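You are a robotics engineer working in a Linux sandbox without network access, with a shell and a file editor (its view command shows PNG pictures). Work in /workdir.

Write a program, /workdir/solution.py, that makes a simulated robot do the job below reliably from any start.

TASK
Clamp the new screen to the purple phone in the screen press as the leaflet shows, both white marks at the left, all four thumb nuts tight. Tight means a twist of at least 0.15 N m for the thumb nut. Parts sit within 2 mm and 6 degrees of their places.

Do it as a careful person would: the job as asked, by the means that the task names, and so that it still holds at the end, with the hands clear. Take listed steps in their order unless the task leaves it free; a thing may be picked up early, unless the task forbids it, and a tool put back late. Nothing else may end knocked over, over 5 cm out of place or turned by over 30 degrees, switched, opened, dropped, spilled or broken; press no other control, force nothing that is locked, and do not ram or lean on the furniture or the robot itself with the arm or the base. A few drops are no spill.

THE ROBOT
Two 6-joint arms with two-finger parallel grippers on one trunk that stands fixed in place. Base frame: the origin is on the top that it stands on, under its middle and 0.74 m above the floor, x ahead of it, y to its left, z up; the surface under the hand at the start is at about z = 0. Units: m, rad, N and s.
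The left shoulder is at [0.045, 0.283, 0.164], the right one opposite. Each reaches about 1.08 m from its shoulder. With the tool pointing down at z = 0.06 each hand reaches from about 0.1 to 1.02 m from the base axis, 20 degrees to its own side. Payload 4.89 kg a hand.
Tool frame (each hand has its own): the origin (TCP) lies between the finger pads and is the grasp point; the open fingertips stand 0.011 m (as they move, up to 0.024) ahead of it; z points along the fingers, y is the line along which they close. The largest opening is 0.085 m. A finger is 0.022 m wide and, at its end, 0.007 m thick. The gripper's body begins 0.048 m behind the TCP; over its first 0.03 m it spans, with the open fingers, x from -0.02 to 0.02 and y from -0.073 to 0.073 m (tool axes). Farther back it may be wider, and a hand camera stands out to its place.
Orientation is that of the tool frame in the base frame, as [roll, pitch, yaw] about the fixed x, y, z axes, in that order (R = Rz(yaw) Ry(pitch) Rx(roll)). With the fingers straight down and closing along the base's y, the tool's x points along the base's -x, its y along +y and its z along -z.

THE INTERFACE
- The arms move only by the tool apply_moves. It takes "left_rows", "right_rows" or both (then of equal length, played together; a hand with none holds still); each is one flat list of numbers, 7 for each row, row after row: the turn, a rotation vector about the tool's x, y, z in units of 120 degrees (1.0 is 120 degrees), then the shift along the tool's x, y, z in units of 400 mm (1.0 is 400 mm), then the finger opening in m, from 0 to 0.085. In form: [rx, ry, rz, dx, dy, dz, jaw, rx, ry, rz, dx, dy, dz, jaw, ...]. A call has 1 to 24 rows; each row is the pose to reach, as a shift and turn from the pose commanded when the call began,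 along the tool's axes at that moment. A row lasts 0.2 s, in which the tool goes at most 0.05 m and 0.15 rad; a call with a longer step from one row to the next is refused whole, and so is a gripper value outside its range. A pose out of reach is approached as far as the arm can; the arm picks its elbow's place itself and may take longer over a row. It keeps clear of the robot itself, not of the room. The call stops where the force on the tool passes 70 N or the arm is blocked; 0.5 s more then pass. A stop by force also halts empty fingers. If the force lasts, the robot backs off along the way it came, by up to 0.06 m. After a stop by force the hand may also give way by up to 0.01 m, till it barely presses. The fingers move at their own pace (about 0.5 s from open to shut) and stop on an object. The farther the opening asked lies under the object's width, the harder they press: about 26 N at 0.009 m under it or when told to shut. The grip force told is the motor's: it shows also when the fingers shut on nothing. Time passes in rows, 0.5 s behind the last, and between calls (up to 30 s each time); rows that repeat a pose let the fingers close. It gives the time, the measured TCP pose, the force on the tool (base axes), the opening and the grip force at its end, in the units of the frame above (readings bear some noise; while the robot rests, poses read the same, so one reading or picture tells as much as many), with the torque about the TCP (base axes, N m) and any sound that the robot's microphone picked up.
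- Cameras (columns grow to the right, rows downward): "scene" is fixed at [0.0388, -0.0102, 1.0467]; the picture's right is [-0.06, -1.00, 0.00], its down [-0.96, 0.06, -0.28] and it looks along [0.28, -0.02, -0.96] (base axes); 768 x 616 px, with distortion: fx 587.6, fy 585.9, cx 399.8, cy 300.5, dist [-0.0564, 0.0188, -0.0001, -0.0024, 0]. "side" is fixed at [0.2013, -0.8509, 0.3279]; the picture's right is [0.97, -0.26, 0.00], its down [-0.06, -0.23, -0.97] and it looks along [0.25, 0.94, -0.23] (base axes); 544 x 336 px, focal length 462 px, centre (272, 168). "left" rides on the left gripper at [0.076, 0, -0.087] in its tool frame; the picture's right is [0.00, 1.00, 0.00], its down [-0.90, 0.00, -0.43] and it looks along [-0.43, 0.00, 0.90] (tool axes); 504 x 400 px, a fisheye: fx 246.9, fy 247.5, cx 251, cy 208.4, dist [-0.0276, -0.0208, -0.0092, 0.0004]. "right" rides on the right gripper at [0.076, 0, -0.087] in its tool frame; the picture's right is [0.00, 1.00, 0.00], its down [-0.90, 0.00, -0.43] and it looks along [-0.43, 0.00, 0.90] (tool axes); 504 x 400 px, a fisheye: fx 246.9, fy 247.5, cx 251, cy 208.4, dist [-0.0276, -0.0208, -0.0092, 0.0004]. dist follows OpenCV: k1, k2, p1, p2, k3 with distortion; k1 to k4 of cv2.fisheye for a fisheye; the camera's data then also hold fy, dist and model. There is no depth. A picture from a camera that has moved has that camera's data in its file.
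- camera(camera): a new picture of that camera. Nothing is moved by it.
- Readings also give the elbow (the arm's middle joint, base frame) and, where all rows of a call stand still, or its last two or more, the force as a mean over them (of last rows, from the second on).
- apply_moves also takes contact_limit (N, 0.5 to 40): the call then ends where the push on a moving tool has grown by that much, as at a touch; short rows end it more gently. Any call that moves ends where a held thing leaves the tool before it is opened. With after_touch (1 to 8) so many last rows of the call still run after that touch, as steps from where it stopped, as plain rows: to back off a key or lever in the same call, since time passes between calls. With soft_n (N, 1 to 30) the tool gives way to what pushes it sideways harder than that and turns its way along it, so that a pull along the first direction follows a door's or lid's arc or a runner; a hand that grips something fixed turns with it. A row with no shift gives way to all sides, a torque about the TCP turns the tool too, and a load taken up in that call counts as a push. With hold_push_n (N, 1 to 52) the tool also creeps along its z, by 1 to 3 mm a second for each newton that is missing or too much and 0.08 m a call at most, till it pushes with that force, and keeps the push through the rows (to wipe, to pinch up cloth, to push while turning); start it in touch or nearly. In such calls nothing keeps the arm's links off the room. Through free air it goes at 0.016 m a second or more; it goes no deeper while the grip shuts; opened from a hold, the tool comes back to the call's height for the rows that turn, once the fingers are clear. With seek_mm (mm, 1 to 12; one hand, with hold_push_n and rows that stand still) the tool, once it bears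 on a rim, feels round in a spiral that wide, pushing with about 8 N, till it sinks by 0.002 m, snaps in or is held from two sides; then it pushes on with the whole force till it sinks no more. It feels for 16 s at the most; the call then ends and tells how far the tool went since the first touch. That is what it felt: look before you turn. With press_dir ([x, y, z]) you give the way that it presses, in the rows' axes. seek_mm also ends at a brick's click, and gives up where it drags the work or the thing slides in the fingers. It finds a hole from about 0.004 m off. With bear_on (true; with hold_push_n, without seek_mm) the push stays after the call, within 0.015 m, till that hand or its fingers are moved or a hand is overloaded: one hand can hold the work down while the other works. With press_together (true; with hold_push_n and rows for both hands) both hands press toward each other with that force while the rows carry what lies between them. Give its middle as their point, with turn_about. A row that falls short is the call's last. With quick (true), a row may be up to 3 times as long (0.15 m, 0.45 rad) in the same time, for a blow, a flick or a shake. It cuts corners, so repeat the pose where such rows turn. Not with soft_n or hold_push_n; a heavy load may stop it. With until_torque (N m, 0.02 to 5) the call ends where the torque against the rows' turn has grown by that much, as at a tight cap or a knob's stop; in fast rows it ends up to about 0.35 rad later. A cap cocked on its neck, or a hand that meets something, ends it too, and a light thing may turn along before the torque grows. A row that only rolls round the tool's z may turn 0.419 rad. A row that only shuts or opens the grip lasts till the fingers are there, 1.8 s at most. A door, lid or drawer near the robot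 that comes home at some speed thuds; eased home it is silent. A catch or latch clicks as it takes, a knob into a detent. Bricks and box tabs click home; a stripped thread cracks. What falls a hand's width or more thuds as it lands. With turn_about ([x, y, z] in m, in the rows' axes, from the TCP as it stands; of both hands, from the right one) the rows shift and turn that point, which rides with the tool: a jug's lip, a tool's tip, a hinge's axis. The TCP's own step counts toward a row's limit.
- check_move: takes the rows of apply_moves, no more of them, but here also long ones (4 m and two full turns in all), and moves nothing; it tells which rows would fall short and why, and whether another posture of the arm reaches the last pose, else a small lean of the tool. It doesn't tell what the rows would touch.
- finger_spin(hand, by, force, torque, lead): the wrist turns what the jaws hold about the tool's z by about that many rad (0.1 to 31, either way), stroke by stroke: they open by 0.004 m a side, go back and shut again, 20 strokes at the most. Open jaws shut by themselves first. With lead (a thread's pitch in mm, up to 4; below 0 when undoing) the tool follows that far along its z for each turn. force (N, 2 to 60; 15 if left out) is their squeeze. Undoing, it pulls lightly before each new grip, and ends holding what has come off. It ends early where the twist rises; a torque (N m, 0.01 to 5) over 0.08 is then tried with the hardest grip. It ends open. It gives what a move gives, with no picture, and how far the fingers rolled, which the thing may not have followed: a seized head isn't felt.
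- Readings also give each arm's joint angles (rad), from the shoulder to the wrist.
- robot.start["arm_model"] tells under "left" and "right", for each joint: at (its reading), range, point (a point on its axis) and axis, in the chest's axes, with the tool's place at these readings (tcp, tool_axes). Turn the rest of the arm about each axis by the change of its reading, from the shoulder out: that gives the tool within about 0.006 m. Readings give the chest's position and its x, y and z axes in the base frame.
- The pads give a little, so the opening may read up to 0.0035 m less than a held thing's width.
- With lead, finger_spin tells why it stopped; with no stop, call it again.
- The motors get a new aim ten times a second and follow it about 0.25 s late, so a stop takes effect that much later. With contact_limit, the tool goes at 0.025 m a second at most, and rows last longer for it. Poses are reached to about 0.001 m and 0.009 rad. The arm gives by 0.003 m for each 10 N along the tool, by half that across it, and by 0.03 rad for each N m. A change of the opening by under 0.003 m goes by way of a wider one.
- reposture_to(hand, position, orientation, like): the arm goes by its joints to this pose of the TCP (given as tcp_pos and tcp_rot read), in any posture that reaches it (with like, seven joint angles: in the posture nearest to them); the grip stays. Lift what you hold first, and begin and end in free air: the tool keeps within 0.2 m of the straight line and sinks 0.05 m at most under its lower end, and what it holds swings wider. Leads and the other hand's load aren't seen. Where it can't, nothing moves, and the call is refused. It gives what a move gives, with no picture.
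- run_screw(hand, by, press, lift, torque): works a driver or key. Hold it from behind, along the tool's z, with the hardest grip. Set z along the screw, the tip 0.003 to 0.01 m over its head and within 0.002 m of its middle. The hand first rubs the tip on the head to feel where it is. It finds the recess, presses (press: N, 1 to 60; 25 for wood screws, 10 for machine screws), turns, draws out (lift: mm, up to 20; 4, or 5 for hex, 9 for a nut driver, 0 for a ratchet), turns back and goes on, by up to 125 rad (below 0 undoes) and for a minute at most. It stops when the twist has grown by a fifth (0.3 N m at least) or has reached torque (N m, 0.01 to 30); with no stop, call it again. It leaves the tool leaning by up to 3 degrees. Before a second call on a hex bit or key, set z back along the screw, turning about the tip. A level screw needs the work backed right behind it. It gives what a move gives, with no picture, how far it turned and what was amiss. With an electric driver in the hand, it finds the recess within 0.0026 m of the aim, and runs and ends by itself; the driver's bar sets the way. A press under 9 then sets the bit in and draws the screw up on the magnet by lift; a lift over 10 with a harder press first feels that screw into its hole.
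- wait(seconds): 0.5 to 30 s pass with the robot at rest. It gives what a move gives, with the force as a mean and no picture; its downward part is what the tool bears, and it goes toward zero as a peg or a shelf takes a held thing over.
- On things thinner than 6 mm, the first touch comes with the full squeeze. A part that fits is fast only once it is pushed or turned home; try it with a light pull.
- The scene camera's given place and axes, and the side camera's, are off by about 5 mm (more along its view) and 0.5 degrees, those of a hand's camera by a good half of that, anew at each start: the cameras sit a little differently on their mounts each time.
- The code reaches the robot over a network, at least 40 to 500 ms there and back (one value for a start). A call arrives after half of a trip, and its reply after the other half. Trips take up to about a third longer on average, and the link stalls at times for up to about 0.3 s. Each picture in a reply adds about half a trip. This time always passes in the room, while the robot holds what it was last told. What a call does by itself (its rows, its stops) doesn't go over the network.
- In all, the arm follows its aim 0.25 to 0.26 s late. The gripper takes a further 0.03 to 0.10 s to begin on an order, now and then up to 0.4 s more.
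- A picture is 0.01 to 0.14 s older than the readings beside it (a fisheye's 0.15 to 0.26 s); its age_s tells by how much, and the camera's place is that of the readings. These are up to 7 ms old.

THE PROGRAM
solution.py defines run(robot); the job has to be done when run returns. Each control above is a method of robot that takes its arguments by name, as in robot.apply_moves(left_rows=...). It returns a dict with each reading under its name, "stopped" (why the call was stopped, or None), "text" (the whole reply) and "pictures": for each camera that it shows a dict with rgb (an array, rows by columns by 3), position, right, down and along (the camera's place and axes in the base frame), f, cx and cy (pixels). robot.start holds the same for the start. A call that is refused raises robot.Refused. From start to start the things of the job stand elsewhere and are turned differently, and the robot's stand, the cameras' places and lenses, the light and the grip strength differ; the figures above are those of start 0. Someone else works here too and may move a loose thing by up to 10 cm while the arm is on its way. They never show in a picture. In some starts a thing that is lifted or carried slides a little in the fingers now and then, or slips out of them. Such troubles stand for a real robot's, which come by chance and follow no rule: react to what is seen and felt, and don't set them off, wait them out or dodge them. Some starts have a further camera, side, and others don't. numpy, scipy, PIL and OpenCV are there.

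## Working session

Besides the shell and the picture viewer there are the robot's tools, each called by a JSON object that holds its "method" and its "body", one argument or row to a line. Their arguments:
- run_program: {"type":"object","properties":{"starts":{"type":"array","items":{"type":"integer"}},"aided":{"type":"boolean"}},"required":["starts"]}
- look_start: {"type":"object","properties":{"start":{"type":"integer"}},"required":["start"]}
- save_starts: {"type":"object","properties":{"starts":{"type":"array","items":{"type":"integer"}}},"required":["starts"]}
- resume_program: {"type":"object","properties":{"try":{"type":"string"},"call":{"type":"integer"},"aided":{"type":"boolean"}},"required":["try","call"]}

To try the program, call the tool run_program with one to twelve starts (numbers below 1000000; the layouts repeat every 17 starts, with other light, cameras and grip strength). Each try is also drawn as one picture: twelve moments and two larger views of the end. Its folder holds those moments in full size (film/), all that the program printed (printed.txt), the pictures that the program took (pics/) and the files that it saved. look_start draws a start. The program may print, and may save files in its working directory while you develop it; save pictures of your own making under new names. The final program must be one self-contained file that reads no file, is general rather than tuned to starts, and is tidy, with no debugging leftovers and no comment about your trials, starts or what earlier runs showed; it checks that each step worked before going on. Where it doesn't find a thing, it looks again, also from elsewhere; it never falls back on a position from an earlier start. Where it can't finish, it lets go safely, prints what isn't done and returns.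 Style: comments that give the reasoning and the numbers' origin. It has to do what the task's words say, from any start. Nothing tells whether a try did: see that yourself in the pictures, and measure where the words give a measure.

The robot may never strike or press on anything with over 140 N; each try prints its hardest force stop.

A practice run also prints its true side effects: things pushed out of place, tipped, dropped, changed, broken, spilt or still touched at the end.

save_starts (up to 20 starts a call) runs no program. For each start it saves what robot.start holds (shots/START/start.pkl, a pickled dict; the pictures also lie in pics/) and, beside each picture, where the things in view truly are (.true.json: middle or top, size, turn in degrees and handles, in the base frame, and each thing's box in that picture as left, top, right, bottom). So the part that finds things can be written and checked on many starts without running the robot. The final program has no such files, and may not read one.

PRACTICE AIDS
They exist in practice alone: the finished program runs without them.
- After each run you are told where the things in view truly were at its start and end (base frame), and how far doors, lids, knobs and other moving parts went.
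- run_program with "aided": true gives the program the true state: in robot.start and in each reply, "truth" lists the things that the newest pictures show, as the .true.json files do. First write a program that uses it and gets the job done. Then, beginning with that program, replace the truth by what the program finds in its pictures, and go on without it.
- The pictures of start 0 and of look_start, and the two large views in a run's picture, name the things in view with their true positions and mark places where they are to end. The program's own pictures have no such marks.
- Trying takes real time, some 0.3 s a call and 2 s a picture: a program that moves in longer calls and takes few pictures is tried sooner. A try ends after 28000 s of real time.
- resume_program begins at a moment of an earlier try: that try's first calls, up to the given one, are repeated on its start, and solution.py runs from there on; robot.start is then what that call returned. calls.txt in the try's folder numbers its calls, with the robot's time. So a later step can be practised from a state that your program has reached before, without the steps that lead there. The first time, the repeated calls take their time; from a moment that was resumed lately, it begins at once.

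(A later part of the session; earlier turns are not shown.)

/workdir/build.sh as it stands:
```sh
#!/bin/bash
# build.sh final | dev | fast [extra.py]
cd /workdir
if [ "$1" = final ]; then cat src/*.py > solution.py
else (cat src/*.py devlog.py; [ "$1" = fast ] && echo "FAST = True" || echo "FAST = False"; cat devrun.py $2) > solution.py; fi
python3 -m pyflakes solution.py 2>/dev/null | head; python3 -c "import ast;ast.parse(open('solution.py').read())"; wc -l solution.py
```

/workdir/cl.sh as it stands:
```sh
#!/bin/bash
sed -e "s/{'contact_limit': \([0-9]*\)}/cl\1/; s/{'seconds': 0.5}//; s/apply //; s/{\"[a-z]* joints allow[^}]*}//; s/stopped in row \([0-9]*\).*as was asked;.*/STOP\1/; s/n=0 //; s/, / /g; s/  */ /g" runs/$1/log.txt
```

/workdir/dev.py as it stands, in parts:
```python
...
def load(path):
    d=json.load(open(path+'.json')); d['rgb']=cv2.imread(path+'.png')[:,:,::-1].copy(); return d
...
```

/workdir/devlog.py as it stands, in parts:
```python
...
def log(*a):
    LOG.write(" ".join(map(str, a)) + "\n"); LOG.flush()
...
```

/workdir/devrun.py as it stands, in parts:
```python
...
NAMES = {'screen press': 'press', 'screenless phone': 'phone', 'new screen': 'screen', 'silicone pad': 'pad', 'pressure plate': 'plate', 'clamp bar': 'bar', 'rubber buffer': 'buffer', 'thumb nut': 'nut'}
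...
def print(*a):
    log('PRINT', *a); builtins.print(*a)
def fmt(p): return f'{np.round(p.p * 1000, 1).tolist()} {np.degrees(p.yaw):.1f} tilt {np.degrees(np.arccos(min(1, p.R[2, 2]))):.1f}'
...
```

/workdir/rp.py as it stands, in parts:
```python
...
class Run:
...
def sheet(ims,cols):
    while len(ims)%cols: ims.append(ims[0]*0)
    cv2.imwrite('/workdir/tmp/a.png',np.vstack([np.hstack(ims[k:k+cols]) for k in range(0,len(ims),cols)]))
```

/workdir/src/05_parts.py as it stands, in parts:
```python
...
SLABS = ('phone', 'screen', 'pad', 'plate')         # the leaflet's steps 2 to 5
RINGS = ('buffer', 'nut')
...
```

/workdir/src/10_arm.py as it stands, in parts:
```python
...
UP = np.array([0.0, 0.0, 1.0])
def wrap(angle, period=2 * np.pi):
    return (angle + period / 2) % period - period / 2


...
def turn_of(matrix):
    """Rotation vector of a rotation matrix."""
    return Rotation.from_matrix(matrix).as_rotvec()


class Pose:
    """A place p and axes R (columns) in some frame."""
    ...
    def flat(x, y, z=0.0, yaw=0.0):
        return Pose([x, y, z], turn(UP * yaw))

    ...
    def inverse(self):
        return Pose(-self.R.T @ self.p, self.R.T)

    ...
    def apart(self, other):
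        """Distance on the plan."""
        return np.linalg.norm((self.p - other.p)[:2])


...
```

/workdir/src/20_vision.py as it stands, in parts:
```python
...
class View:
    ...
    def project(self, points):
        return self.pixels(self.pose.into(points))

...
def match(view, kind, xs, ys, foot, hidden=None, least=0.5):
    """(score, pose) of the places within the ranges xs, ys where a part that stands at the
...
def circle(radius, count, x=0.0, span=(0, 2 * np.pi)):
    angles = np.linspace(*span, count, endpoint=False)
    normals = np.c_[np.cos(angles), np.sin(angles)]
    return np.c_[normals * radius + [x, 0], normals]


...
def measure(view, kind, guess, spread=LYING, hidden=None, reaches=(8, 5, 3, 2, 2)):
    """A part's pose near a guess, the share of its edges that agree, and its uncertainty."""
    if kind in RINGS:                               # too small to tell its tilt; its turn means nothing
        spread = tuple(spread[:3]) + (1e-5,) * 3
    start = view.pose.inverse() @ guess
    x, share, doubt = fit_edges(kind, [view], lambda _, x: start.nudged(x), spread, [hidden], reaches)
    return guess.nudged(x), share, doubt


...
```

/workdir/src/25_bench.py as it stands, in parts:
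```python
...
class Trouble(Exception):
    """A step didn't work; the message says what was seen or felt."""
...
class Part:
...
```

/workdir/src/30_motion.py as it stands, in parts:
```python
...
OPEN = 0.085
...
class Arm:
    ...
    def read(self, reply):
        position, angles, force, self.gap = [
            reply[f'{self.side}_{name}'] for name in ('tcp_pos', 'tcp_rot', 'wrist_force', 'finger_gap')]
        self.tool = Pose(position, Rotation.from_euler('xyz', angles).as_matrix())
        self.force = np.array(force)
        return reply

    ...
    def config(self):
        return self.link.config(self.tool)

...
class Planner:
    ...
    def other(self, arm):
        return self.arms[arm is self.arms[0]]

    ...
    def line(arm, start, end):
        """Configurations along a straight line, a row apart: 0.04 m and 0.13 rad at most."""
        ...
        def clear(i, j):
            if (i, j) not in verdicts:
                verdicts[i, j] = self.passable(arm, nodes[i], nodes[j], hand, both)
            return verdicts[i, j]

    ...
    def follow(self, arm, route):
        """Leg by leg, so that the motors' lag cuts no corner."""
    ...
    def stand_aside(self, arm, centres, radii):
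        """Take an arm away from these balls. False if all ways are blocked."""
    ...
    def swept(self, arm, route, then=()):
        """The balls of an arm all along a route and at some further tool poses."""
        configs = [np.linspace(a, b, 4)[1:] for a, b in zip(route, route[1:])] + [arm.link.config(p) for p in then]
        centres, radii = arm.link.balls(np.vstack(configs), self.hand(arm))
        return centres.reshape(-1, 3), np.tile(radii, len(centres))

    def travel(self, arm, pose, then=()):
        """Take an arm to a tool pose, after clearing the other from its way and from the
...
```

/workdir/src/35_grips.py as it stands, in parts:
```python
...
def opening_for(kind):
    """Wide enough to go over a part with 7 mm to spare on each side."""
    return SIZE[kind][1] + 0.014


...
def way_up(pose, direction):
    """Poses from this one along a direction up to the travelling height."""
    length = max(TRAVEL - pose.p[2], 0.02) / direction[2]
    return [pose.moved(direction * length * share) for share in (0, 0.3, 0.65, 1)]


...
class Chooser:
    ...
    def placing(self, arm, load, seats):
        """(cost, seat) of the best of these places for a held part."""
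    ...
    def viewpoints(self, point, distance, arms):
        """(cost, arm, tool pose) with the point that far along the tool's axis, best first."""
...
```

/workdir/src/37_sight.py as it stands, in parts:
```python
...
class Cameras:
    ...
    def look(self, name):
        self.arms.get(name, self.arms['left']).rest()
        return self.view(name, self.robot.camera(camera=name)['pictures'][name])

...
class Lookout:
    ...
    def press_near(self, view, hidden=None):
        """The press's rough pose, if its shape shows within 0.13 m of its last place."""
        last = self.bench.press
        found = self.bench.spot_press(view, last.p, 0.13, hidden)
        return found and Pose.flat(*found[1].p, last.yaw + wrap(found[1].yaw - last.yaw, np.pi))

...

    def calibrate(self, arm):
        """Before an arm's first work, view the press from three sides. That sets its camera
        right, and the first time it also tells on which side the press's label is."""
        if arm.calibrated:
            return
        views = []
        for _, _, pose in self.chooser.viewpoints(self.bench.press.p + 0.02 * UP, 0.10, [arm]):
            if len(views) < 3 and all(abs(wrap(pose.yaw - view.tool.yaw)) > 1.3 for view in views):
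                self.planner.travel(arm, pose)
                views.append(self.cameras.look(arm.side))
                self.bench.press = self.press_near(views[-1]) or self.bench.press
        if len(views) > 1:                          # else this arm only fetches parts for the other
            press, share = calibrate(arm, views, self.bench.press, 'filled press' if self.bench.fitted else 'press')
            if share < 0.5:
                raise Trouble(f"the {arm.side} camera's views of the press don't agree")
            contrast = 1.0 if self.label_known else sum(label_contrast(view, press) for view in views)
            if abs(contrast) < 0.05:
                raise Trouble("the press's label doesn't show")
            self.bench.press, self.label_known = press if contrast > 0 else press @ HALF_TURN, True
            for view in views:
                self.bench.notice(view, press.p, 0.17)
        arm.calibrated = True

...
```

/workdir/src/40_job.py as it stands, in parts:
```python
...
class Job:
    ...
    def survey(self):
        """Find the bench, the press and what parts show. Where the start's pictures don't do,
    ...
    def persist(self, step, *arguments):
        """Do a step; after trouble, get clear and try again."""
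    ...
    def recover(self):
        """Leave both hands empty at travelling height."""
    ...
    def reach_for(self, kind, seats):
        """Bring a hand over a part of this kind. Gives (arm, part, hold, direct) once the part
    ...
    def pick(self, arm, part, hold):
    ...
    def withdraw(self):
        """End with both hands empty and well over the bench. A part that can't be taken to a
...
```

```bash
cd /workdir && export OMP_NUM_THREADS=1 && cp -r src tmp/src_018 && python3 - <<'E'
import re
def sub(f,a,b,n=1):
    s=open(f).read(); assert s.count(a)>=1,(f,a); open(f,'w').write(s.replace(a,b) if n==0 else s.replace(a,b,n))
# rings: no depth freedom in the hand
sub('src/20_vision.py',"""    if kind in RINGS:                               # too small to tell its tilt; its turn means nothing
        spread = tuple(spread[:3]) + (1e-5,) * 3""","""    if kind in RINGS:                               # too small to tell its depth or tilt in one view
        spread = (*spread[:2], min(spread[2], 0.0006), 1e-5, 1e-5, 1e-5)""")
# views from all round
sub('src/37_sight.py',"""        views = []
        for _, _, pose in self.chooser.viewpoints(self.bench.press.p + 0.02 * UP, 0.10, [arm]):
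            if len(views) < 3 and all(abs(wrap(pose.yaw - view.tool.yaw)) > 1.3 for view in views):
                self.planner.travel(arm, pose)
                views.append(self.cameras.look(arm.side))
                self.bench.press = self.press_near(views[-1]) or self.bench.press
""","""        views = []
        for view in self.circle(arm, self.bench.press.p):
            views.append(view)
            self.bench.press = self.press_near(view) or self.bench.press
""")
sub('src/37_sight.py',"""    def calibrate(self, arm):""","""    def circle(self, arm, point):
        \"\"\"Yields an arm's views of a spot on the bench from up to three sides.\"\"\"
        headings = []
        for _, _, pose in self.chooser.viewpoints(np.r_[point[:2], 0.02], 0.10, [arm]):
            if len(headings) < 3 and all(abs(wrap(pose.yaw - heading)) > 1.3 for heading in headings):
                headings.append(pose.yaw)
                arm.opening = OPEN
                self.planner.travel(arm, pose)
                yield self.cameras.look(arm.side)

    def calibrate(self, arm):""")
E
cat > e3.py <<'E'
def _run(robot):
    job = Job(robot); job.survey(); job.persist(job.face_press)
    seed = int(abs(robot.start['left_tcp_pos'][0]) * 1e4 + abs(robot.start['right_tcp_pos'][1]) * 1e4); rng = np.random.default_rng(seed)
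    k = [0, 1, 2, 3, 1, 3][seed % 6]
    for kind in SLABS[:k]: job.persist(job.fit, kind)
    def drop(kind, last):
        if not any(p.kind == kind for p in job.bench.loose): log('NONE', kind); return
        seats = [job.bench.press @ seat for seat in job.bench.seats(kind)]
        arm, part, hold, direct = job.reach_for(kind, seats)
        job.pick(arm, part, hold)
        goal = job.chooser.placing(arm, arm.load, seats)[1] if direct else None
        if goal is None: goal = seats[0]
        pose = way_up(goal @ arm.load.pose.inverse(), UP)[-1]
        route = job.planner.route(arm, arm.link.config(pose), False)
        if route is None: raise Trouble('no route')
        job.planner.stand_aside(job.planner.other(arm), *job.planner.swept(arm, route))
        route = job.planner.route(arm, arm.link.config(pose), True)
        if route is None: raise Trouble('no route')
        job.planner.follow(arm, route[:-1])
        poses = [arm.link.pose(c) for c in job.planner.line(arm, arm.config, route[-1])[1:]][:20]
        far = np.array([p.apart(pose) for p in poses])
        ok = np.flatnonzero(far < 0.13) if last else np.flatnonzero(far > (0.15 if kind in SLABS else 0.0))
        j = int(rng.choice(ok)) if len(ok) else 0
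        poses = (poses + poses[-1:] * 2)[:j + 3]; rows = []
        for i, p in enumerate(poses):
            step = arm.tool.inverse() @ p
            rows += [*turn_of(step.R) / np.radians(120), *step.p / 0.4, min(OPEN, opening_for(kind) + 0.01) if i >= j else 0.0]
        arm.read(robot.apply_moves(**{arm.side + '_rows': [float(v) for v in rows]})); arm.load = None; arm.opening = OPEN
        spot = arm.tool.p.copy(); first = len(robot.pics)
        views = list(job.lookout.circle(arm, spot))
        T = sorted([t for t in robot.truth or [] if NAMES.get(t['name']) == kind and all(np.hypot(*(t['centre'][:2] - p.pose.p[:2])) > 0.008 for p in job.bench.loose if p.kind == kind)], key=lambda t: np.hypot(*(t['centre'][:2] - spot[:2])))
        log('DROP', kind, first, len(views), np.round(spot[:2], 3).tolist(), 'press', fmt(job.bench.press), 'fitted', k, T[:1] and (T[0]['centre'], T[0]['yaw'], T[0]['tilt'], T[0]['foot_top_z']))
        if T and kind not in SLABS and T[0]['tilt'] < 3 and T[0]['foot_top_z'][0] < 0.004 and np.hypot(*(T[0]['centre'][:2] - job.bench.press.p[:2])) > 0.11:
            job.bench.loose.append(Part(kind, Pose.flat(*T[0]['centre'][:2], 0, np.radians(T[0]['yaw'] + 90)), 0.6, 0.001))
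    for n, kind in enumerate([SLABS[k]] + ['nut', 'buffer', 'nut', 'bar'] * 3 + ['nut'] * 2 + list(SLABS[k + 1:])):
        try:
            log('== drop', kind); drop(kind, n == 0)
        except (Trouble, robot.Refused) as t:
            print('Trouble:', t)
            try: job.recover()
            except (Trouble, robot.Refused) as t: print('Trouble in recover', t)
    job.withdraw()
E
./build.sh fast e3.py
```

```text
1913 solution.py
```

{"method": "run_program", "body": {
  "starts": [5,9,10,11,12,13],
  "aided": true
}}

```text
start 5: the program ran to its end; ended at 727 s after 436 calls; force stops 0; side effects: none; picture: runs/019_start5/film.png
truly, at the start (base frame, m): screen press middle [0.321, -0.046, 0.032], turned -100.0 degrees; screenless phone middle [0.288, 0.185, 0.016], turned -90.0 degrees; new screen middle [0.382, 0.185, 0.013], turned -90.0 degrees; silicone pad middle [0.288, -0.285, 0.014], turned -90.0 degrees; pressure plate middle [0.379, -0.296, 0.016], turned -87.0 degrees; clamp bar middle [0.102, 0.043, 0.005], turned 149.0 degrees; clamp bar middle [0.182, -0.151, 0.005], turned 174.0 degrees; rubber buffer middle [0.436, 0.358, 0.005], turned 55.0 degrees; rubber buffer middle [0.454, 0.202, 0.005], turned 149.0 degrees; rubber buffer middle [0.549, 0.306, 0.005], turned 85.0 degrees; rubber buffer middle [0.337, 0.088, 0.005], turned -111.0 degrees; thumb nut middle [0.454, -0.13, 0.007], turned 84.0 degrees; thumb nut middle [0.471, -0.174, 0.007], turned 104.0 degrees; thumb nut middle [0.482, -0.299, 0.007], turned 100.0 degrees; thumb nut middle [0.513, -0.371, 0.007], turned -180.0 degrees; lid middle [0.672, -0.42, 0.116], turned -94.0 degrees
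truly, at the end (base frame, m): screen press middle [0.321, -0.046, 0.032], turned -100.0 degrees; screenless phone middle [0.321, -0.046, 0.018], turned -100.0 degrees; new screen middle [0.321, -0.046, 0.022], turned -100.0 degrees; silicone pad middle [0.322, -0.101, 0.033], turned -98.0 degrees; pressure plate middle [0.38, -0.295, 0.016], turned -88.0 degrees; clamp bar middle [0.313, 0.0, 0.034], turned -112.0 degrees; clamp bar middle [0.233, -0.145, 0.01], turned 29.0 degrees; rubber buffer middle [0.436, 0.358, 0.005], turned 55.0 degrees; rubber buffer middle [0.401, 0.01, 0.008], turned 81.0 degrees; rubber buffer middle [0.549, 0.306, 0.005], turned 85.0 degrees; rubber buffer middle [0.267, 0.035, 0.008], turned 80.0 degrees; thumb nut middle [0.468, -0.104, 0.007], turned -140.0 degrees; thumb nut middle [0.413, -0.088, 0.007], turned -28.0 degrees; thumb nut middle [0.372, -0.193, 0.012], turned 81.0 degrees; thumb nut middle [0.391, -0.106, 0.013], turned 90.0 degrees; leaflet middle [0.603, -0.022, 0.133], turned -90.0 degrees
Trouble: the fingers shut to 0.0001 m, which is not the width of the nut

start 9: the program ran to its end; ended at 730 s after 410 calls; force stops 0; side effects: none; picture: runs/019_start9/film.png
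truly, at the start (base frame, m): screen press middle [0.32, 0.087, 0.032], turned -79.0 degrees; screenless phone middle [0.286, 0.273, 0.016], turned -91.0 degrees; new screen middle [0.382, 0.285, 0.013], turned -90.0 degrees; silicone pad middle [0.288, -0.183, 0.014], turned -96.0 degrees; pressure plate middle [0.382, -0.185, 0.016], turned -90.0 degrees; clamp bar middle [0.107, -0.073, 0.005], turned -73.0 degrees; clamp bar middle [0.252, -0.06, 0.005], turned -102.0 degrees; rubber buffer middle [0.329, 0.401, 0.005], turned 56.0 degrees; rubber buffer middle [0.259, 0.397, 0.005], turned -113.0 degrees; rubber buffer middle [0.468, -0.01, 0.005], turned -1.0 degrees; rubber buffer middle [0.178, 0.034, 0.005], turned -122.0 degrees; thumb nut middle [0.453, 0.086, 0.007], turned 174.0 degrees; thumb nut middle [0.471, -0.058, 0.007], turned -177.0 degrees; thumb nut middle [0.496, -0.204, 0.007], turned -135.0 degrees; thumb nut middle [0.539, -0.258, 0.007], turned -28.0 degrees; lid middle [0.672, -0.32, 0.116], turned -94.0 degrees
truly, at the end (base frame, m): 
Trouble: the bar slipped out of the fingers
Trouble: what looked like a nut has other edges
Trouble: what looked like a nut has other edges

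start 10: the program ran to its end; ended at 669 s after 415 calls; force stops 1, the hardest at 70 N; side effects: none; picture: runs/019_start10/film.png
truly, at the start (base frame, m): screen press middle [0.31, 0.0, 0.032], turned -90.0 degrees; screenless phone middle [0.234, 0.239, 0.016], turned -86.0 degrees; new screen middle [0.332, 0.235, 0.013], turned -90.0 degrees; silicone pad middle [0.238, -0.235, 0.014], turned -90.0 degrees; pressure plate middle [0.332, -0.24, 0.016], turned -93.0 degrees; clamp bar middle [0.166, -0.064, 0.005], turned 1.0 degrees; clamp bar middle [0.458, 0.035, 0.005], turned 175.0 degrees; rubber buffer middle [0.358, 0.345, 0.005], turned -4.0 degrees; rubber buffer middle [0.415, 0.249, 0.005], turned 23.0 degrees; rubber buffer middle [0.459, 0.231, 0.005], turned 90.0 degrees; rubber buffer middle [0.411, 0.055, 0.005], turned 91.0 degrees; thumb nut middle [0.435, -0.086, 0.007], turned -80.0 degrees; thumb nut middle [0.434, -0.143, 0.007], turned -83.0 degrees; thumb nut middle [0.46, -0.216, 0.007], turned 89.0 degrees; thumb nut middle [0.425, -0.379, 0.007], turned 19.0 degrees; lid middle [0.621, -0.37, 0.116], turned -94.0 degrees
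truly, at the end (base frame, m): screen press middle [0.31, 0.0, 0.032], turned -90.0 degrees; screenless phone middle [0.31, 0.0, 0.018], turned -90.0 degrees; new screen middle [0.31, 0.001, 0.022], turned -90.0 degrees; silicone pad middle [0.31, -0.001, 0.025], turned -90.0 degrees; pressure plate middle [0.331, -0.112, 0.025], turned -88.0 degrees; clamp bar middle [0.201, -0.052, 0.005], turned -23.0 degrees; clamp bar middle [0.384, 0.029, 0.005], turned 178.0 degrees; rubber buffer middle [0.447, 0.302, 0.005], turned 103.0 degrees; rubber buffer middle [0.373, 0.063, 0.019], turned -10.0 degrees; rubber buffer middle [0.459, 0.231, 0.005], turned 90.0 degrees; rubber buffer middle [0.426, 0.019, 0.005], turned 18.0 degrees; thumb nut middle [0.387, -0.049, 0.014], turned -21.0 degrees; thumb nut middle [0.385, -0.069, 0.007], turned -74.0 degrees; thumb nut middle [0.406, -0.115, 0.007], turned 101.0 degrees; thumb nut middle [0.386, -0.094, 0.007], turned 63.0 degrees; lid middle [0.621, -0.37, 0.116], turned -94.0 degrees
Trouble: the fingers met something on their way down
Trouble: the fingers met something on their way down
Trouble: the fingers met something on their way down
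Trouble: the fingers met something on their way down

start 11: the program ran to its end; ended at 779 s after 421 calls; force stops 0; side effects: none; picture: runs/019_start11/film.png
truly, at the start (base frame, m): screen press middle [0.36, -0.05, 0.032], turned -90.0 degrees; screenless phone middle [0.288, 0.185, 0.016], turned -90.0 degrees; new screen middle [0.382, 0.185, 0.013], turned -90.0 degrees; silicone pad middle [0.284, -0.28, 0.014], turned -93.0 degrees; pressure plate middle [0.382, -0.285, 0.016], turned -90.0 degrees; clamp bar middle [0.137, 0.148, 0.005], turned -19.0 degrees; clamp bar middle [0.357, -0.177, 0.005], turned 88.0 degrees; rubber buffer middle [0.519, 0.315, 0.005], turned -80.0 degrees; rubber buffer middle [0.464, 0.139, 0.005], turned 161.0 degrees; rubber buffer middle [0.239, 0.302, 0.005], turned 20.0 degrees; rubber buffer middle [0.233, 0.041, 0.005], turned 176.0 degrees; thumb nut middle [0.469, -0.051, 0.007], turned 75.0 degrees; thumb nut middle [0.481, -0.104, 0.007], turned -76.0 degrees; thumb nut middle [0.458, -0.231, 0.007], turned -52.0 degrees; thumb nut middle [0.465, -0.309, 0.007], turned 57.0 degrees; lid middle [0.672, -0.42, 0.116], turned -94.0 degrees
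truly, at the end (base frame, m): screen press middle [0.36, -0.05, 0.032], turned -90.0 degrees; screenless phone middle [0.36, -0.05, 0.018], turned -90.0 degrees; new screen middle [0.36, -0.05, 0.022], turned -90.0 degrees; silicone pad middle [0.361, -0.05, 0.025], turned -90.0 degrees; pressure plate middle [0.464, -0.187, 0.013], turned -80.0 degrees; clamp bar middle [0.301, 0.049, 0.01], turned 127.0 degrees; clamp bar middle [0.357, -0.177, 0.005], turned 88.0 degrees; rubber buffer middle [0.519, 0.315, 0.005], turned -80.0 degrees; rubber buffer middle [0.464, 0.139, 0.005], turned 161.0 degrees; rubber buffer middle [0.444, -0.001, 0.01], turned 161.0 degrees; rubber buffer middle [0.133, 0.088, 0.008], turned -43.0 degrees; thumb nut middle [0.445, -0.023, 0.007], turned -35.0 degrees; thumb nut middle [0.481, -0.104, 0.007], turned -76.0 degrees; thumb nut middle [0.47, -0.231, 0.008], turned -48.0 degrees; thumb nut middle [0.443, -0.148, 0.021], turned 40.0 degrees; lid middle [0.672, -0.42, 0.116], turned -94.0 degrees
Trouble: the fingers met something on their way down
Trouble: the fingers met something on their way down
Trouble: the fingers met something on their way down
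Trouble: the fingers met something on their way down
Trouble: the fingers met something on their way down

start 12: the program ran to its end; ended at 859 s after 433 calls; force stops 0; side effects: none; picture: runs/019_start12/film.png
truly, at the start (base frame, m): screen press middle [0.286, 0.135, 0.032], turned -92.0 degrees; screenless phone middle [0.236, 0.332, 0.016], turned -91.0 degrees; new screen middle [0.332, 0.335, 0.013], turned -90.0 degrees; silicone pad middle [0.238, -0.135, 0.014], turned -90.0 degrees; pressure plate middle [0.332, -0.135, 0.016], turned -90.0 degrees; clamp bar middle [0.26, 0.463, 0.005], turned -43.0 degrees; clamp bar middle [0.124, 0.171, 0.005], turned 60.0 degrees; rubber buffer middle [0.406, 0.232, 0.005], turned 170.0 degrees; rubber buffer middle [0.39, 0.033, 0.005], turned -93.0 degrees; rubber buffer middle [0.464, 0.1, 0.005], turned -154.0 degrees; rubber buffer middle [0.393, 0.298, 0.005], turned 119.0 degrees; thumb nut middle [0.451, 0.139, 0.007], turned 89.0 degrees; thumb nut middle [0.445, 0.049, 0.007], turned -8.0 degrees; thumb nut middle [0.434, -0.053, 0.007], turned -75.0 degrees; thumb nut middle [0.419, -0.215, 0.007], turned 123.0 degrees; leaflet middle [0.591, 0.1, 0.133], turned -90.0 degrees
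truly, at the end (base frame, m): screen press middle [0.286, 0.135, 0.032], turned -91.0 degrees; screenless phone middle [0.287, 0.135, 0.018], turned -91.0 degrees; new screen middle [0.319, 0.258, 0.025], turned -79.0 degrees; silicone pad middle [0.255, -0.064, 0.012], turned -71.0 degrees; pressure plate middle [0.336, -0.106, 0.016], turned -92.0 degrees; clamp bar middle [0.371, 0.298, 0.008], turned 11.0 degrees; clamp bar middle [0.287, 0.121, 0.031], turned -163.0 degrees; rubber buffer middle [0.404, 0.231, 0.005], turned 157.0 degrees; rubber buffer middle [0.396, 0.089, 0.008], turned 57.0 degrees; rubber buffer middle [0.424, 0.102, 0.005], turned -169.0 degrees; rubber buffer middle [0.393, 0.298, 0.005], turned 119.0 degrees; thumb nut middle [0.422, 0.079, 0.007], turned 90.0 degrees; thumb nut middle [0.398, 0.063, 0.012], turned 93.0 degrees; thumb nut middle [0.376, 0.079, 0.007], turned -104.0 degrees; thumb nut middle [0.365, 0.099, 0.01], turned 133.0 degrees; leaflet middle [0.591, 0.1, 0.133], turned -90.0 degrees
Trouble: the fingers met something on their way down
Trouble: the fingers shut to 0.0098 m, which is not the width of the bar
Trouble: the fingers met something on their way down

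start 13: the program ran to its end; ended at 762 s after 439 calls; force stops 0; side effects: none; picture: runs/019_start13/film.png
truly, at the start (base frame, m): screen press middle [0.32, 0.087, 0.032], turned -97.0 degrees; screenless phone middle [0.241, 0.34, 0.016], turned -89.0 degrees; new screen middle [0.332, 0.335, 0.013], turned -90.0 degrees; silicone pad middle [0.238, -0.135, 0.014], turned -90.0 degrees; pressure plate middle [0.332, -0.135, 0.016], turned -90.0 degrees; clamp bar middle [0.1, 0.125, 0.005], turned 56.0 degrees; clamp bar middle [0.131, 0.01, 0.005], turned -7.0 degrees; rubber buffer middle [0.048, 0.211, 0.005], turned -84.0 degrees; rubber buffer middle [0.315, 0.48, 0.005], turned -38.0 degrees; rubber buffer middle [0.433, 0.178, 0.005], turned -151.0 degrees; rubber buffer middle [0.482, 0.396, 0.005], turned -18.0 degrees; thumb nut middle [0.438, 0.016, 0.007], turned -53.0 degrees; thumb nut middle [0.454, -0.137, 0.007], turned 96.0 degrees; thumb nut middle [0.518, -0.179, 0.007], turned -55.0 degrees; thumb nut middle [0.459, -0.246, 0.007], turned -28.0 degrees; lid middle [0.621, -0.27, 0.116], turned -94.0 degrees
truly, at the end (base frame, m): screen press middle [0.32, 0.087, 0.032], turned -97.0 degrees; screenless phone middle [0.32, 0.087, 0.018], turned -97.0 degrees; new screen middle [0.366, 0.208, 0.006], turned 171.0 degrees; silicone pad middle [0.312, -0.051, 0.014], turned 32.0 degrees; pressure plate middle [0.337, -0.114, 0.018], turned -91.0 degrees; clamp bar middle [0.147, 0.135, 0.005], turned 63.0 degrees; clamp bar middle [0.284, 0.071, 0.032], turned 159.0 degrees; rubber buffer middle [0.259, 0.083, 0.019], turned -130.0 degrees; rubber buffer middle [0.315, 0.48, 0.005], turned -38.0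 degrees; rubber buffer middle [0.433, 0.177, 0.005], turned -151.0 degrees; rubber buffer middle [0.467, 0.174, 0.008], turned -150.0 degrees; thumb nut middle [0.435, -0.005, 0.007], turned 131.0 degrees; thumb nut middle [0.398, 0.043, 0.007], turned -125.0 degrees; thumb nut middle [0.472, -0.033, 0.007], turned 4.0 degrees; thumb nut middle [0.459, 0.004, 0.007], turned 43.0 degrees; leaflet middle [0.581, 0.115, 0.133], turned -89.0 degrees
Trouble: the fingers met something on their way down
Trouble: the pad slipped out of the fingers
```

```bash
cd /workdir; for s in 5 9 10 11 12 13; do echo "-- $s"; grep "^DROP" runs/019_start$s/log.txt | sed -e 's/DROP //; s/press .*fitted/f/; s/, /,/g' | awk '{printf "%s; ", $0} END {print ""}' | sed -e 's/0\.//g'; done; ./cl.sh 019_start10 | grep -B6 -A3 "force" | cut -c1-260 | head -30
```

```text
-- 5
pad 15 3 [32,-045] f 2 ([322,-101,033],-99.0,7,[023,044]); buffer 24 3 [393,013] f 2 ([431,094,005],117.0,0,[0,01]); nut 29 3 [361,-089] f 2 ([473,-075,007],174.0,0,[0,014]); bar 34 3 [326,-009] f 2 ([313,0,034],-112.0,9,[022,047]); nut 39 3 [36,-088] f 2 ([469,-105,007],-150,180,[0,014]); buffer 44 3 [283,-002] f 2 ([267,035,008],80,90,[-003,02]); nut 49 3 [36,-089] f 2 ([411,-09,007],-28.0,180,[0,014]); bar 54 3 [224,-125] f 2 ([202,-139,005],-174.0,0,[0,01]); nut 59 3 [36,-09] f 2 ([413,-088,007],-28.0,180,[0,014]); buffer 64 3 [374,-019] f 2 ([401,01,008],81.0,90,[-003,02]); nut 69 3 [361,-089] f 2 ([388,-107,013],80,90,[-005,03]); bar 74 3 [291,-091] f 2 ([233,-145,01],29.0,90,[0,02]); nut 79 3 [359,-09] f 2 ([468,-104,007],-140,180,[0,014]); nut 84 3 [36,-089] f 2 ([372,-193,012],81.0,90,[-003,027]); plate 89 3 [38,-207] f 2 ([38,-295,016],-88.0,0,[012,02]); 
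-- 9
plate 23 3 [322,088] f 3 ([338,03,036],-66.0,5,[027,045]); nut 28 3 [372,06] f 3 ([452,088,007],167.0,0,[0,014]); buffer 33 3 [337,329] f 3 ([322,32,008],134.0,180,[003,013]); nut 38 3 [414,005] f 3 ([354,-021,013],-55.0,90,[-005,03]); bar 43 3 [249,014] f 3 ([151,-038,005],-71.0,0,[0,01]); nut 48 3 [514,-156] f 3 ([537,-247,007],-35.0,0,[0,014]); buffer 53 3 [373,06] f 3 ([422,036,005],167.0,0,[0,01]); nut 58 3 [37,062] f 3 ([354,-021,013],-55.0,90,[-005,03]); nut 66 3 [399,033] f 3 ([354,-021,013],-55.0,90,[-005,03]); buffer 71 3 [377,238] f 3 ([365,324,017],26.0,0,[012,022]); bar 77 3 [329,051] f 3 ([267,016,027],-78.0,23,[0,053]); nut 82 3 [369,059] f 3 []; 
-- 10
plate 23 3 [319,-032] f 3 ([331,-112,025],-88.0,16,[003,048]); nut 28 3 [355,-035] f 3 ([385,-075,007],-74.0,0,[0,014]); buffer 33 3 [356,036] f 3 ([426,019,005],18.0,0,[0,01]); nut 38 3 [356,-036] f 3 ([443,-04,007],34.0,0,[0,014]); bar 43 3 [379,04] f 3 ([384,029,005],178.0,0,[0,01]); nut 48 3 [357,-035] f 3 ([401,-105,007],104.0,0,[0,014]); buffer 53 3 [392,241] f 3 ([447,302,005],103.0,180,[0,01]); nut 58 3 [356,-036] f 3 ([388,-09,02],59.0,13,[009,03]); bar 63 3 [23,-046] f 3 ([201,-052,005],-23.0,0,[0,01]); nut 68 3 [356,-035] f 3 ([386,-05,014],-24.0,128,[-003,03]); buffer 73 3 [357,036] f 3 ([373,063,019],-10,28,[009,028]); 
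-- 11
plate 26 3 [374,-086] f 3 ([464,-187,013],-80,172,[0,026]); nut 31 3 [403,-086] f 3 ([443,-148,021],40,45,[004,038]); buffer 36 3 [312,106] f 3 ([339,148,008],171.0,180,[003,013]); bar 43 3 [343,005] f 3 ([288,052,005],-54.0,0,[0,01]); nut 48 3 [406,-013] f 3 ([457,-043,007],75.0,0,[0,014]); buffer 53 3 [316,-013] f 3 ([133,088,008],-43.0,90,[-003,02]); bar 59 3 [31,009] f 3 ([292,049,005],-46.0,0,[0,01]); nut 64 3 [407,-013] f 3 ([445,-023,007],-35.0,0,[0,014]); buffer 69 3 [408,-012] f 3 ([444,-001,01],161.0,131,[-003,022]); bar 75 3 [363,013] f 3 ([301,049,01],127.0,90,[0,02]); 
-- 12
screen 10 3 [295,165] f 1 ([318,257,025],-86.0,10,[012,037]); nut 15 3 [384,002] f 1 ([445,049,007],-8.0,0,[0,014]); buffer 20 3 [331,097] f 1 ([424,102,005],-169.0,0,[0,01]); nut 25 3 [332,097] f 1 ([421,079,007],90,0,[0,014]); bar 30 3 [286,097] f 1 ([284,118,031],54.0,90,[021,041]); nut 35 3 [331,098] f 1 ([376,08,007],-106.0,180,[0,014]); buffer 40 3 [351,13] f 1 ([404,231,005],157.0,0,[0,01]); nut 45 3 [331,097] f 1 ([398,06,013],93.0,90,[0,025]); bar 53 3 [329,233] f 1 ([371,298,008],11.0,180,[003,013]); nut 58 3 [331,098] f 1 ([47,058,007],43.0,180,[0,014]); buffer 63 3 [331,097] f 1 ([393,092,009],60,139,[-002,021]); nut 73 3 [331,099] f 1 ([365,099,01],133.0,30,[-004,024]); pad 78 3 [288,025] f 1 ([255,-064,012],-71.0,8,[0,024]); plate 83 3 [332,-007] f 1 ([336,-106,016],-92.0,0,[012,02]); 
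-- 13
screen 13 3 [343,152] f 1 ([367,207,006],171.0,5,[0,013]); nut 18 3 [382,014] f 1 ([554,-177,007],-20,180,[0,014]); buffer 23 3 [27,056] f 1 ([263,081,019],-130,0,[014,024]); nut 28 3 [364,045] f 1 ([458,003,007],43.0,0,[0,014]); bar 33 3 [292,052] f 1 ([203,059,012],99.0,8,[0,025]); nut 38 3 [411,-004] f 1 ([472,-033,007],4.0,180,[0,014]); buffer 43 3 [37,118] f 1 ([467,174,008],-150,90,[-003,02]); nut 48 3 [3,109] f 1 ([407,036,007],-87.0,180,[0,014]); bar 53 3 [25,133] f 1 ([147,135,005],63.0,0,[0,01]); nut 58 3 [363,046] f 1 ([438,-013,007],137.0,180,[0,014]); nut 64 3 [361,047] f 1 ([407,044,007],-118.0,0,[0,014]); bar 69 3 [315,052] f 1 ([284,071,032],160,90,[02,044]); nut 74 3 [363,046] f 1 ([435,-005,007],131.0,180,[0,014]); nut 79 3 [362,046] f 1 ([398,043,007],-125.0,0,[0,014]); plate 87 3 [34,-015] f 1 ([337,-114,018],-91.0,6,[01,025]); 
#380 camera left pic 80
 notice (0.8s) nut[267 68]0.51 nut[402 -106]0.58 bar[384 29]0.89 buffer[373 59]1.00 buffer[425 22]0.81 nut[386 -44]0.64
 measure bar 0.01 d=[-1.1 -0.6 -0.0] [-0.0 -0.0 -34.0] share 0.80 at [384.3 27.9 -0.0] 88.1 tilt 0.0 | true [-0.3 1.1 0.0] yaw 178.0 tilt 0
 measure bar 0.01 d=[-0.6 -0.7 -0.1] [-5.0 -37.0 -33.0] share 0.95 at [384.4 28.4 -0.1] 88.1 tilt 2.2 | true [-0.4 0.6 0.1] yaw 178.0 tilt 0
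 picking (0.4s) bar 3.22 left lean 0.00 direct True
#381 t=617.9 l n=1 p=[383.8 27.7 115.5] r=[-3.136 -0.004 1.534] F=[-0.3 -0.4 -0.7] T=[-0.01 0.04 0.02] gap=0.0322 0.0 
#382 t=619.3 l n=3 p=[384.9 28.1 80.8] r=[3.14 0.002 1.541] F=[-1.0 0.7 0.9] T=[0.01 0.06 -0.03] gap=0.0364 3.9 stopped in row 3 (left hand): the force on the tool passed its limit at 70 N (the readings are from after the stop); the commanded pose is now the m
#383 t=620.4 l n=3 cl6 p=[385.3 27.6 80.6] r=[3.14 0.002 1.541] F=[0.3 -0.1 1.3] T=[0.0 0.05 0.0] gap=0.0316 0.0 STOP1
PRINT Trouble: the fingers met something on their way down
== recover 
```

```bash
cd /workdir && export OMP_NUM_THREADS=1
cat > drops.py <<'E'
import re,ast
exec(open('/workdir/rp.py').read())
def drops(prefix='019'):
    out=[]
    for d in sorted(glob.glob(f'/workdir/runs/{prefix}*')):
        for l in open(d+'/log.txt'):
            m=re.match(r'DROP (\w+) (\d+) (\d+) (\[.*?\]) press (\[.*?\]) (\S+) tilt \S+ fitted (\d) (.*)',l)
            if m and m[8]!='[]':
                c,yaw,tilt,ft=ast.literal_eval(m[8])
                out.append(dict(run=d.split('/')[-1],kind=m[1],first=int(m[2]),n=int(m[3]),spot=np.r_[ast.literal_eval(m[4]),0],press=Pose.flat(*np.array(ast.literal_eval(m[5]))/1000,np.radians(float(m[6]))),k=int(m[7]),c=np.array(c),yaw=yaw,tilt=tilt))
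    return out
_R={}
def views_of(d):
    if d['run'] not in _R: _R.clear(); _R[d['run']]=Run(d['run'])
    return [_R[d['run']].view(d['first']+i) for i in range(d['n'])]
def crop(v,c,h=30,sc=4,gamma=0.6):
    im=np.uint8(np.clip(255*(v.rgb[:,:,::-1]/255)**gamma,0,255)); p=np.int32(v.project(c)); im=cv2.copyMakeBorder(im,600,600,600,600,0); p=np.clip(p,-500,1000)+600
    return cv2.resize(im[p[1]-h:p[1]+h,p[0]-h:p[0]+h],None,fx=sc,fy=sc,interpolation=cv2.INTER_CUBIC)
E
python3 - <<'E'
exec(open('drops.py').read())
D=drops(); print(len(D)); ims=[]
for i,d in enumerate(D):
    if d['kind']=='nut' and len(ims)<54 and np.hypot(*(d['c']-d['spot'])[:2])<0.11:
        for v in views_of(d):
            im=crop(v,d['c'],22,4,0.5); cv2.putText(im,f"{i} {d['tilt']}",(2,12),0,0.45,(0,255,255),1); ims.append(im)
sheet(ims,9)
E
```

```text
76
```

View /workdir/tmp/a.png

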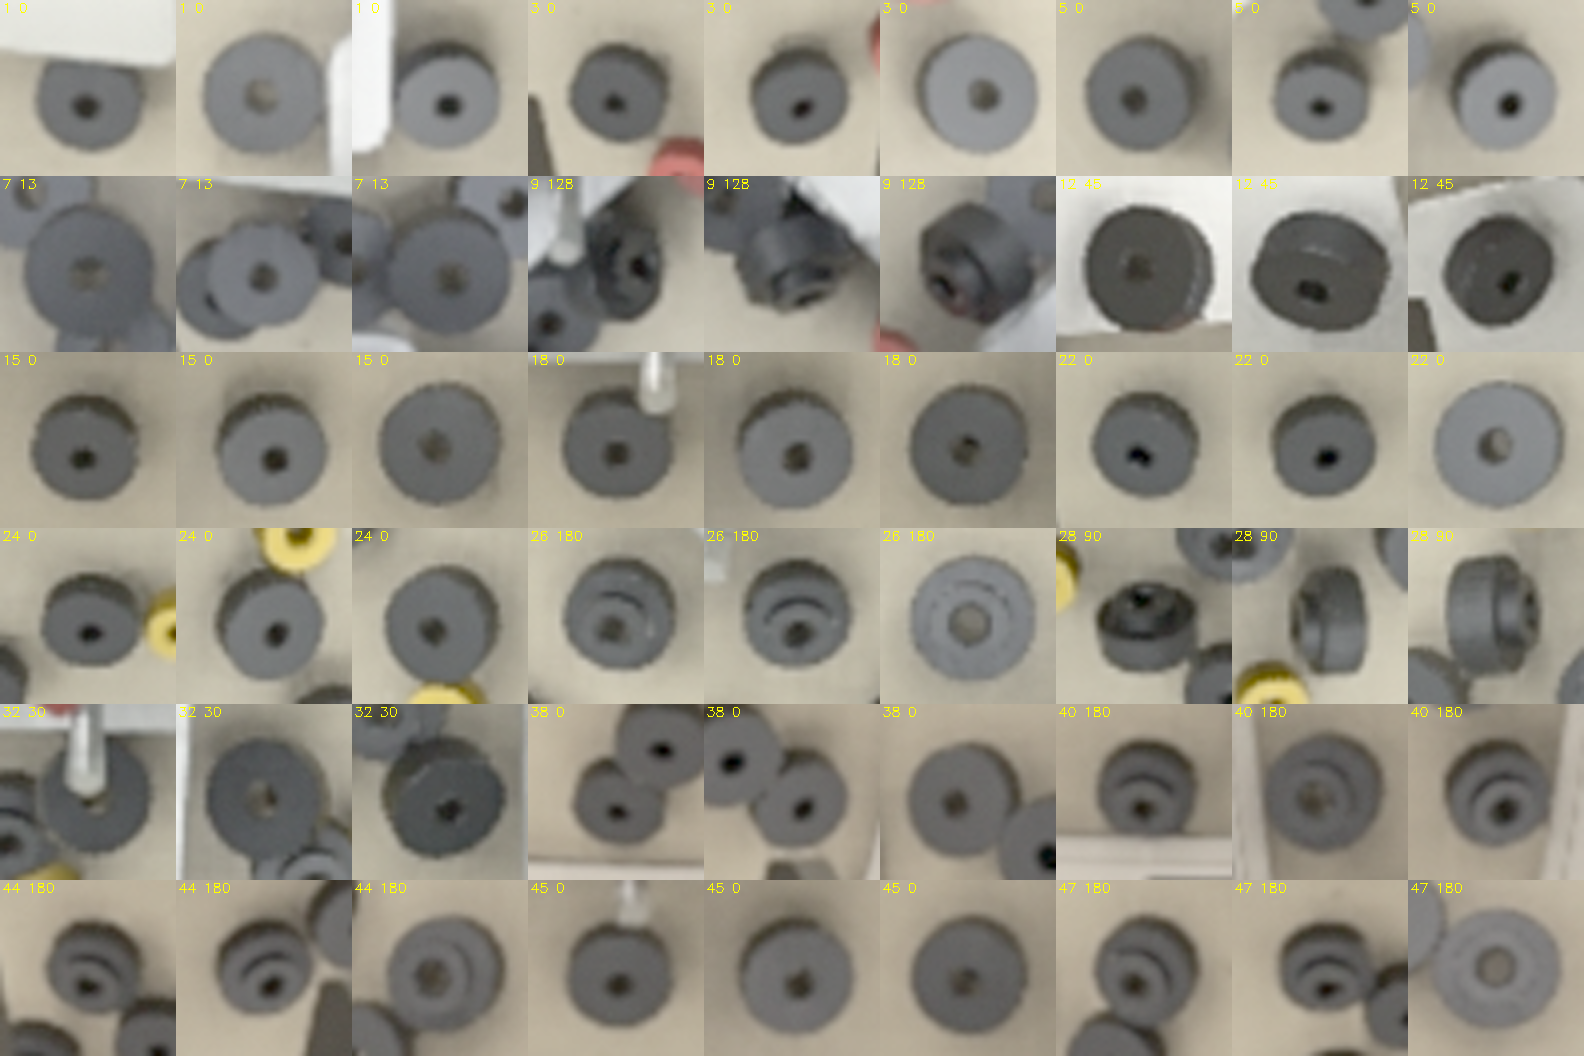

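```bash
cd /workdir && export OMP_NUM_THREADS=1 && python3 - <<'E'
exec(open('drops.py').read())
D=drops(); ims=[]
for i,d in enumerate(D):
    if d['kind'] in SLABS and d['tilt']>0 or d['kind']=='bar' and d['tilt']>10:
        for v in views_of(d)[:2]:
            im=cv2.resize(crop(v,d['c'],110,1,0.75),(260,260)); cv2.putText(im,f"{i} {d['kind']} {d['tilt']}",(2,12),0,0.45,(0,255,255),1); ims.append(im)
sheet(ims,6)
E
```

```text
(no output)
```

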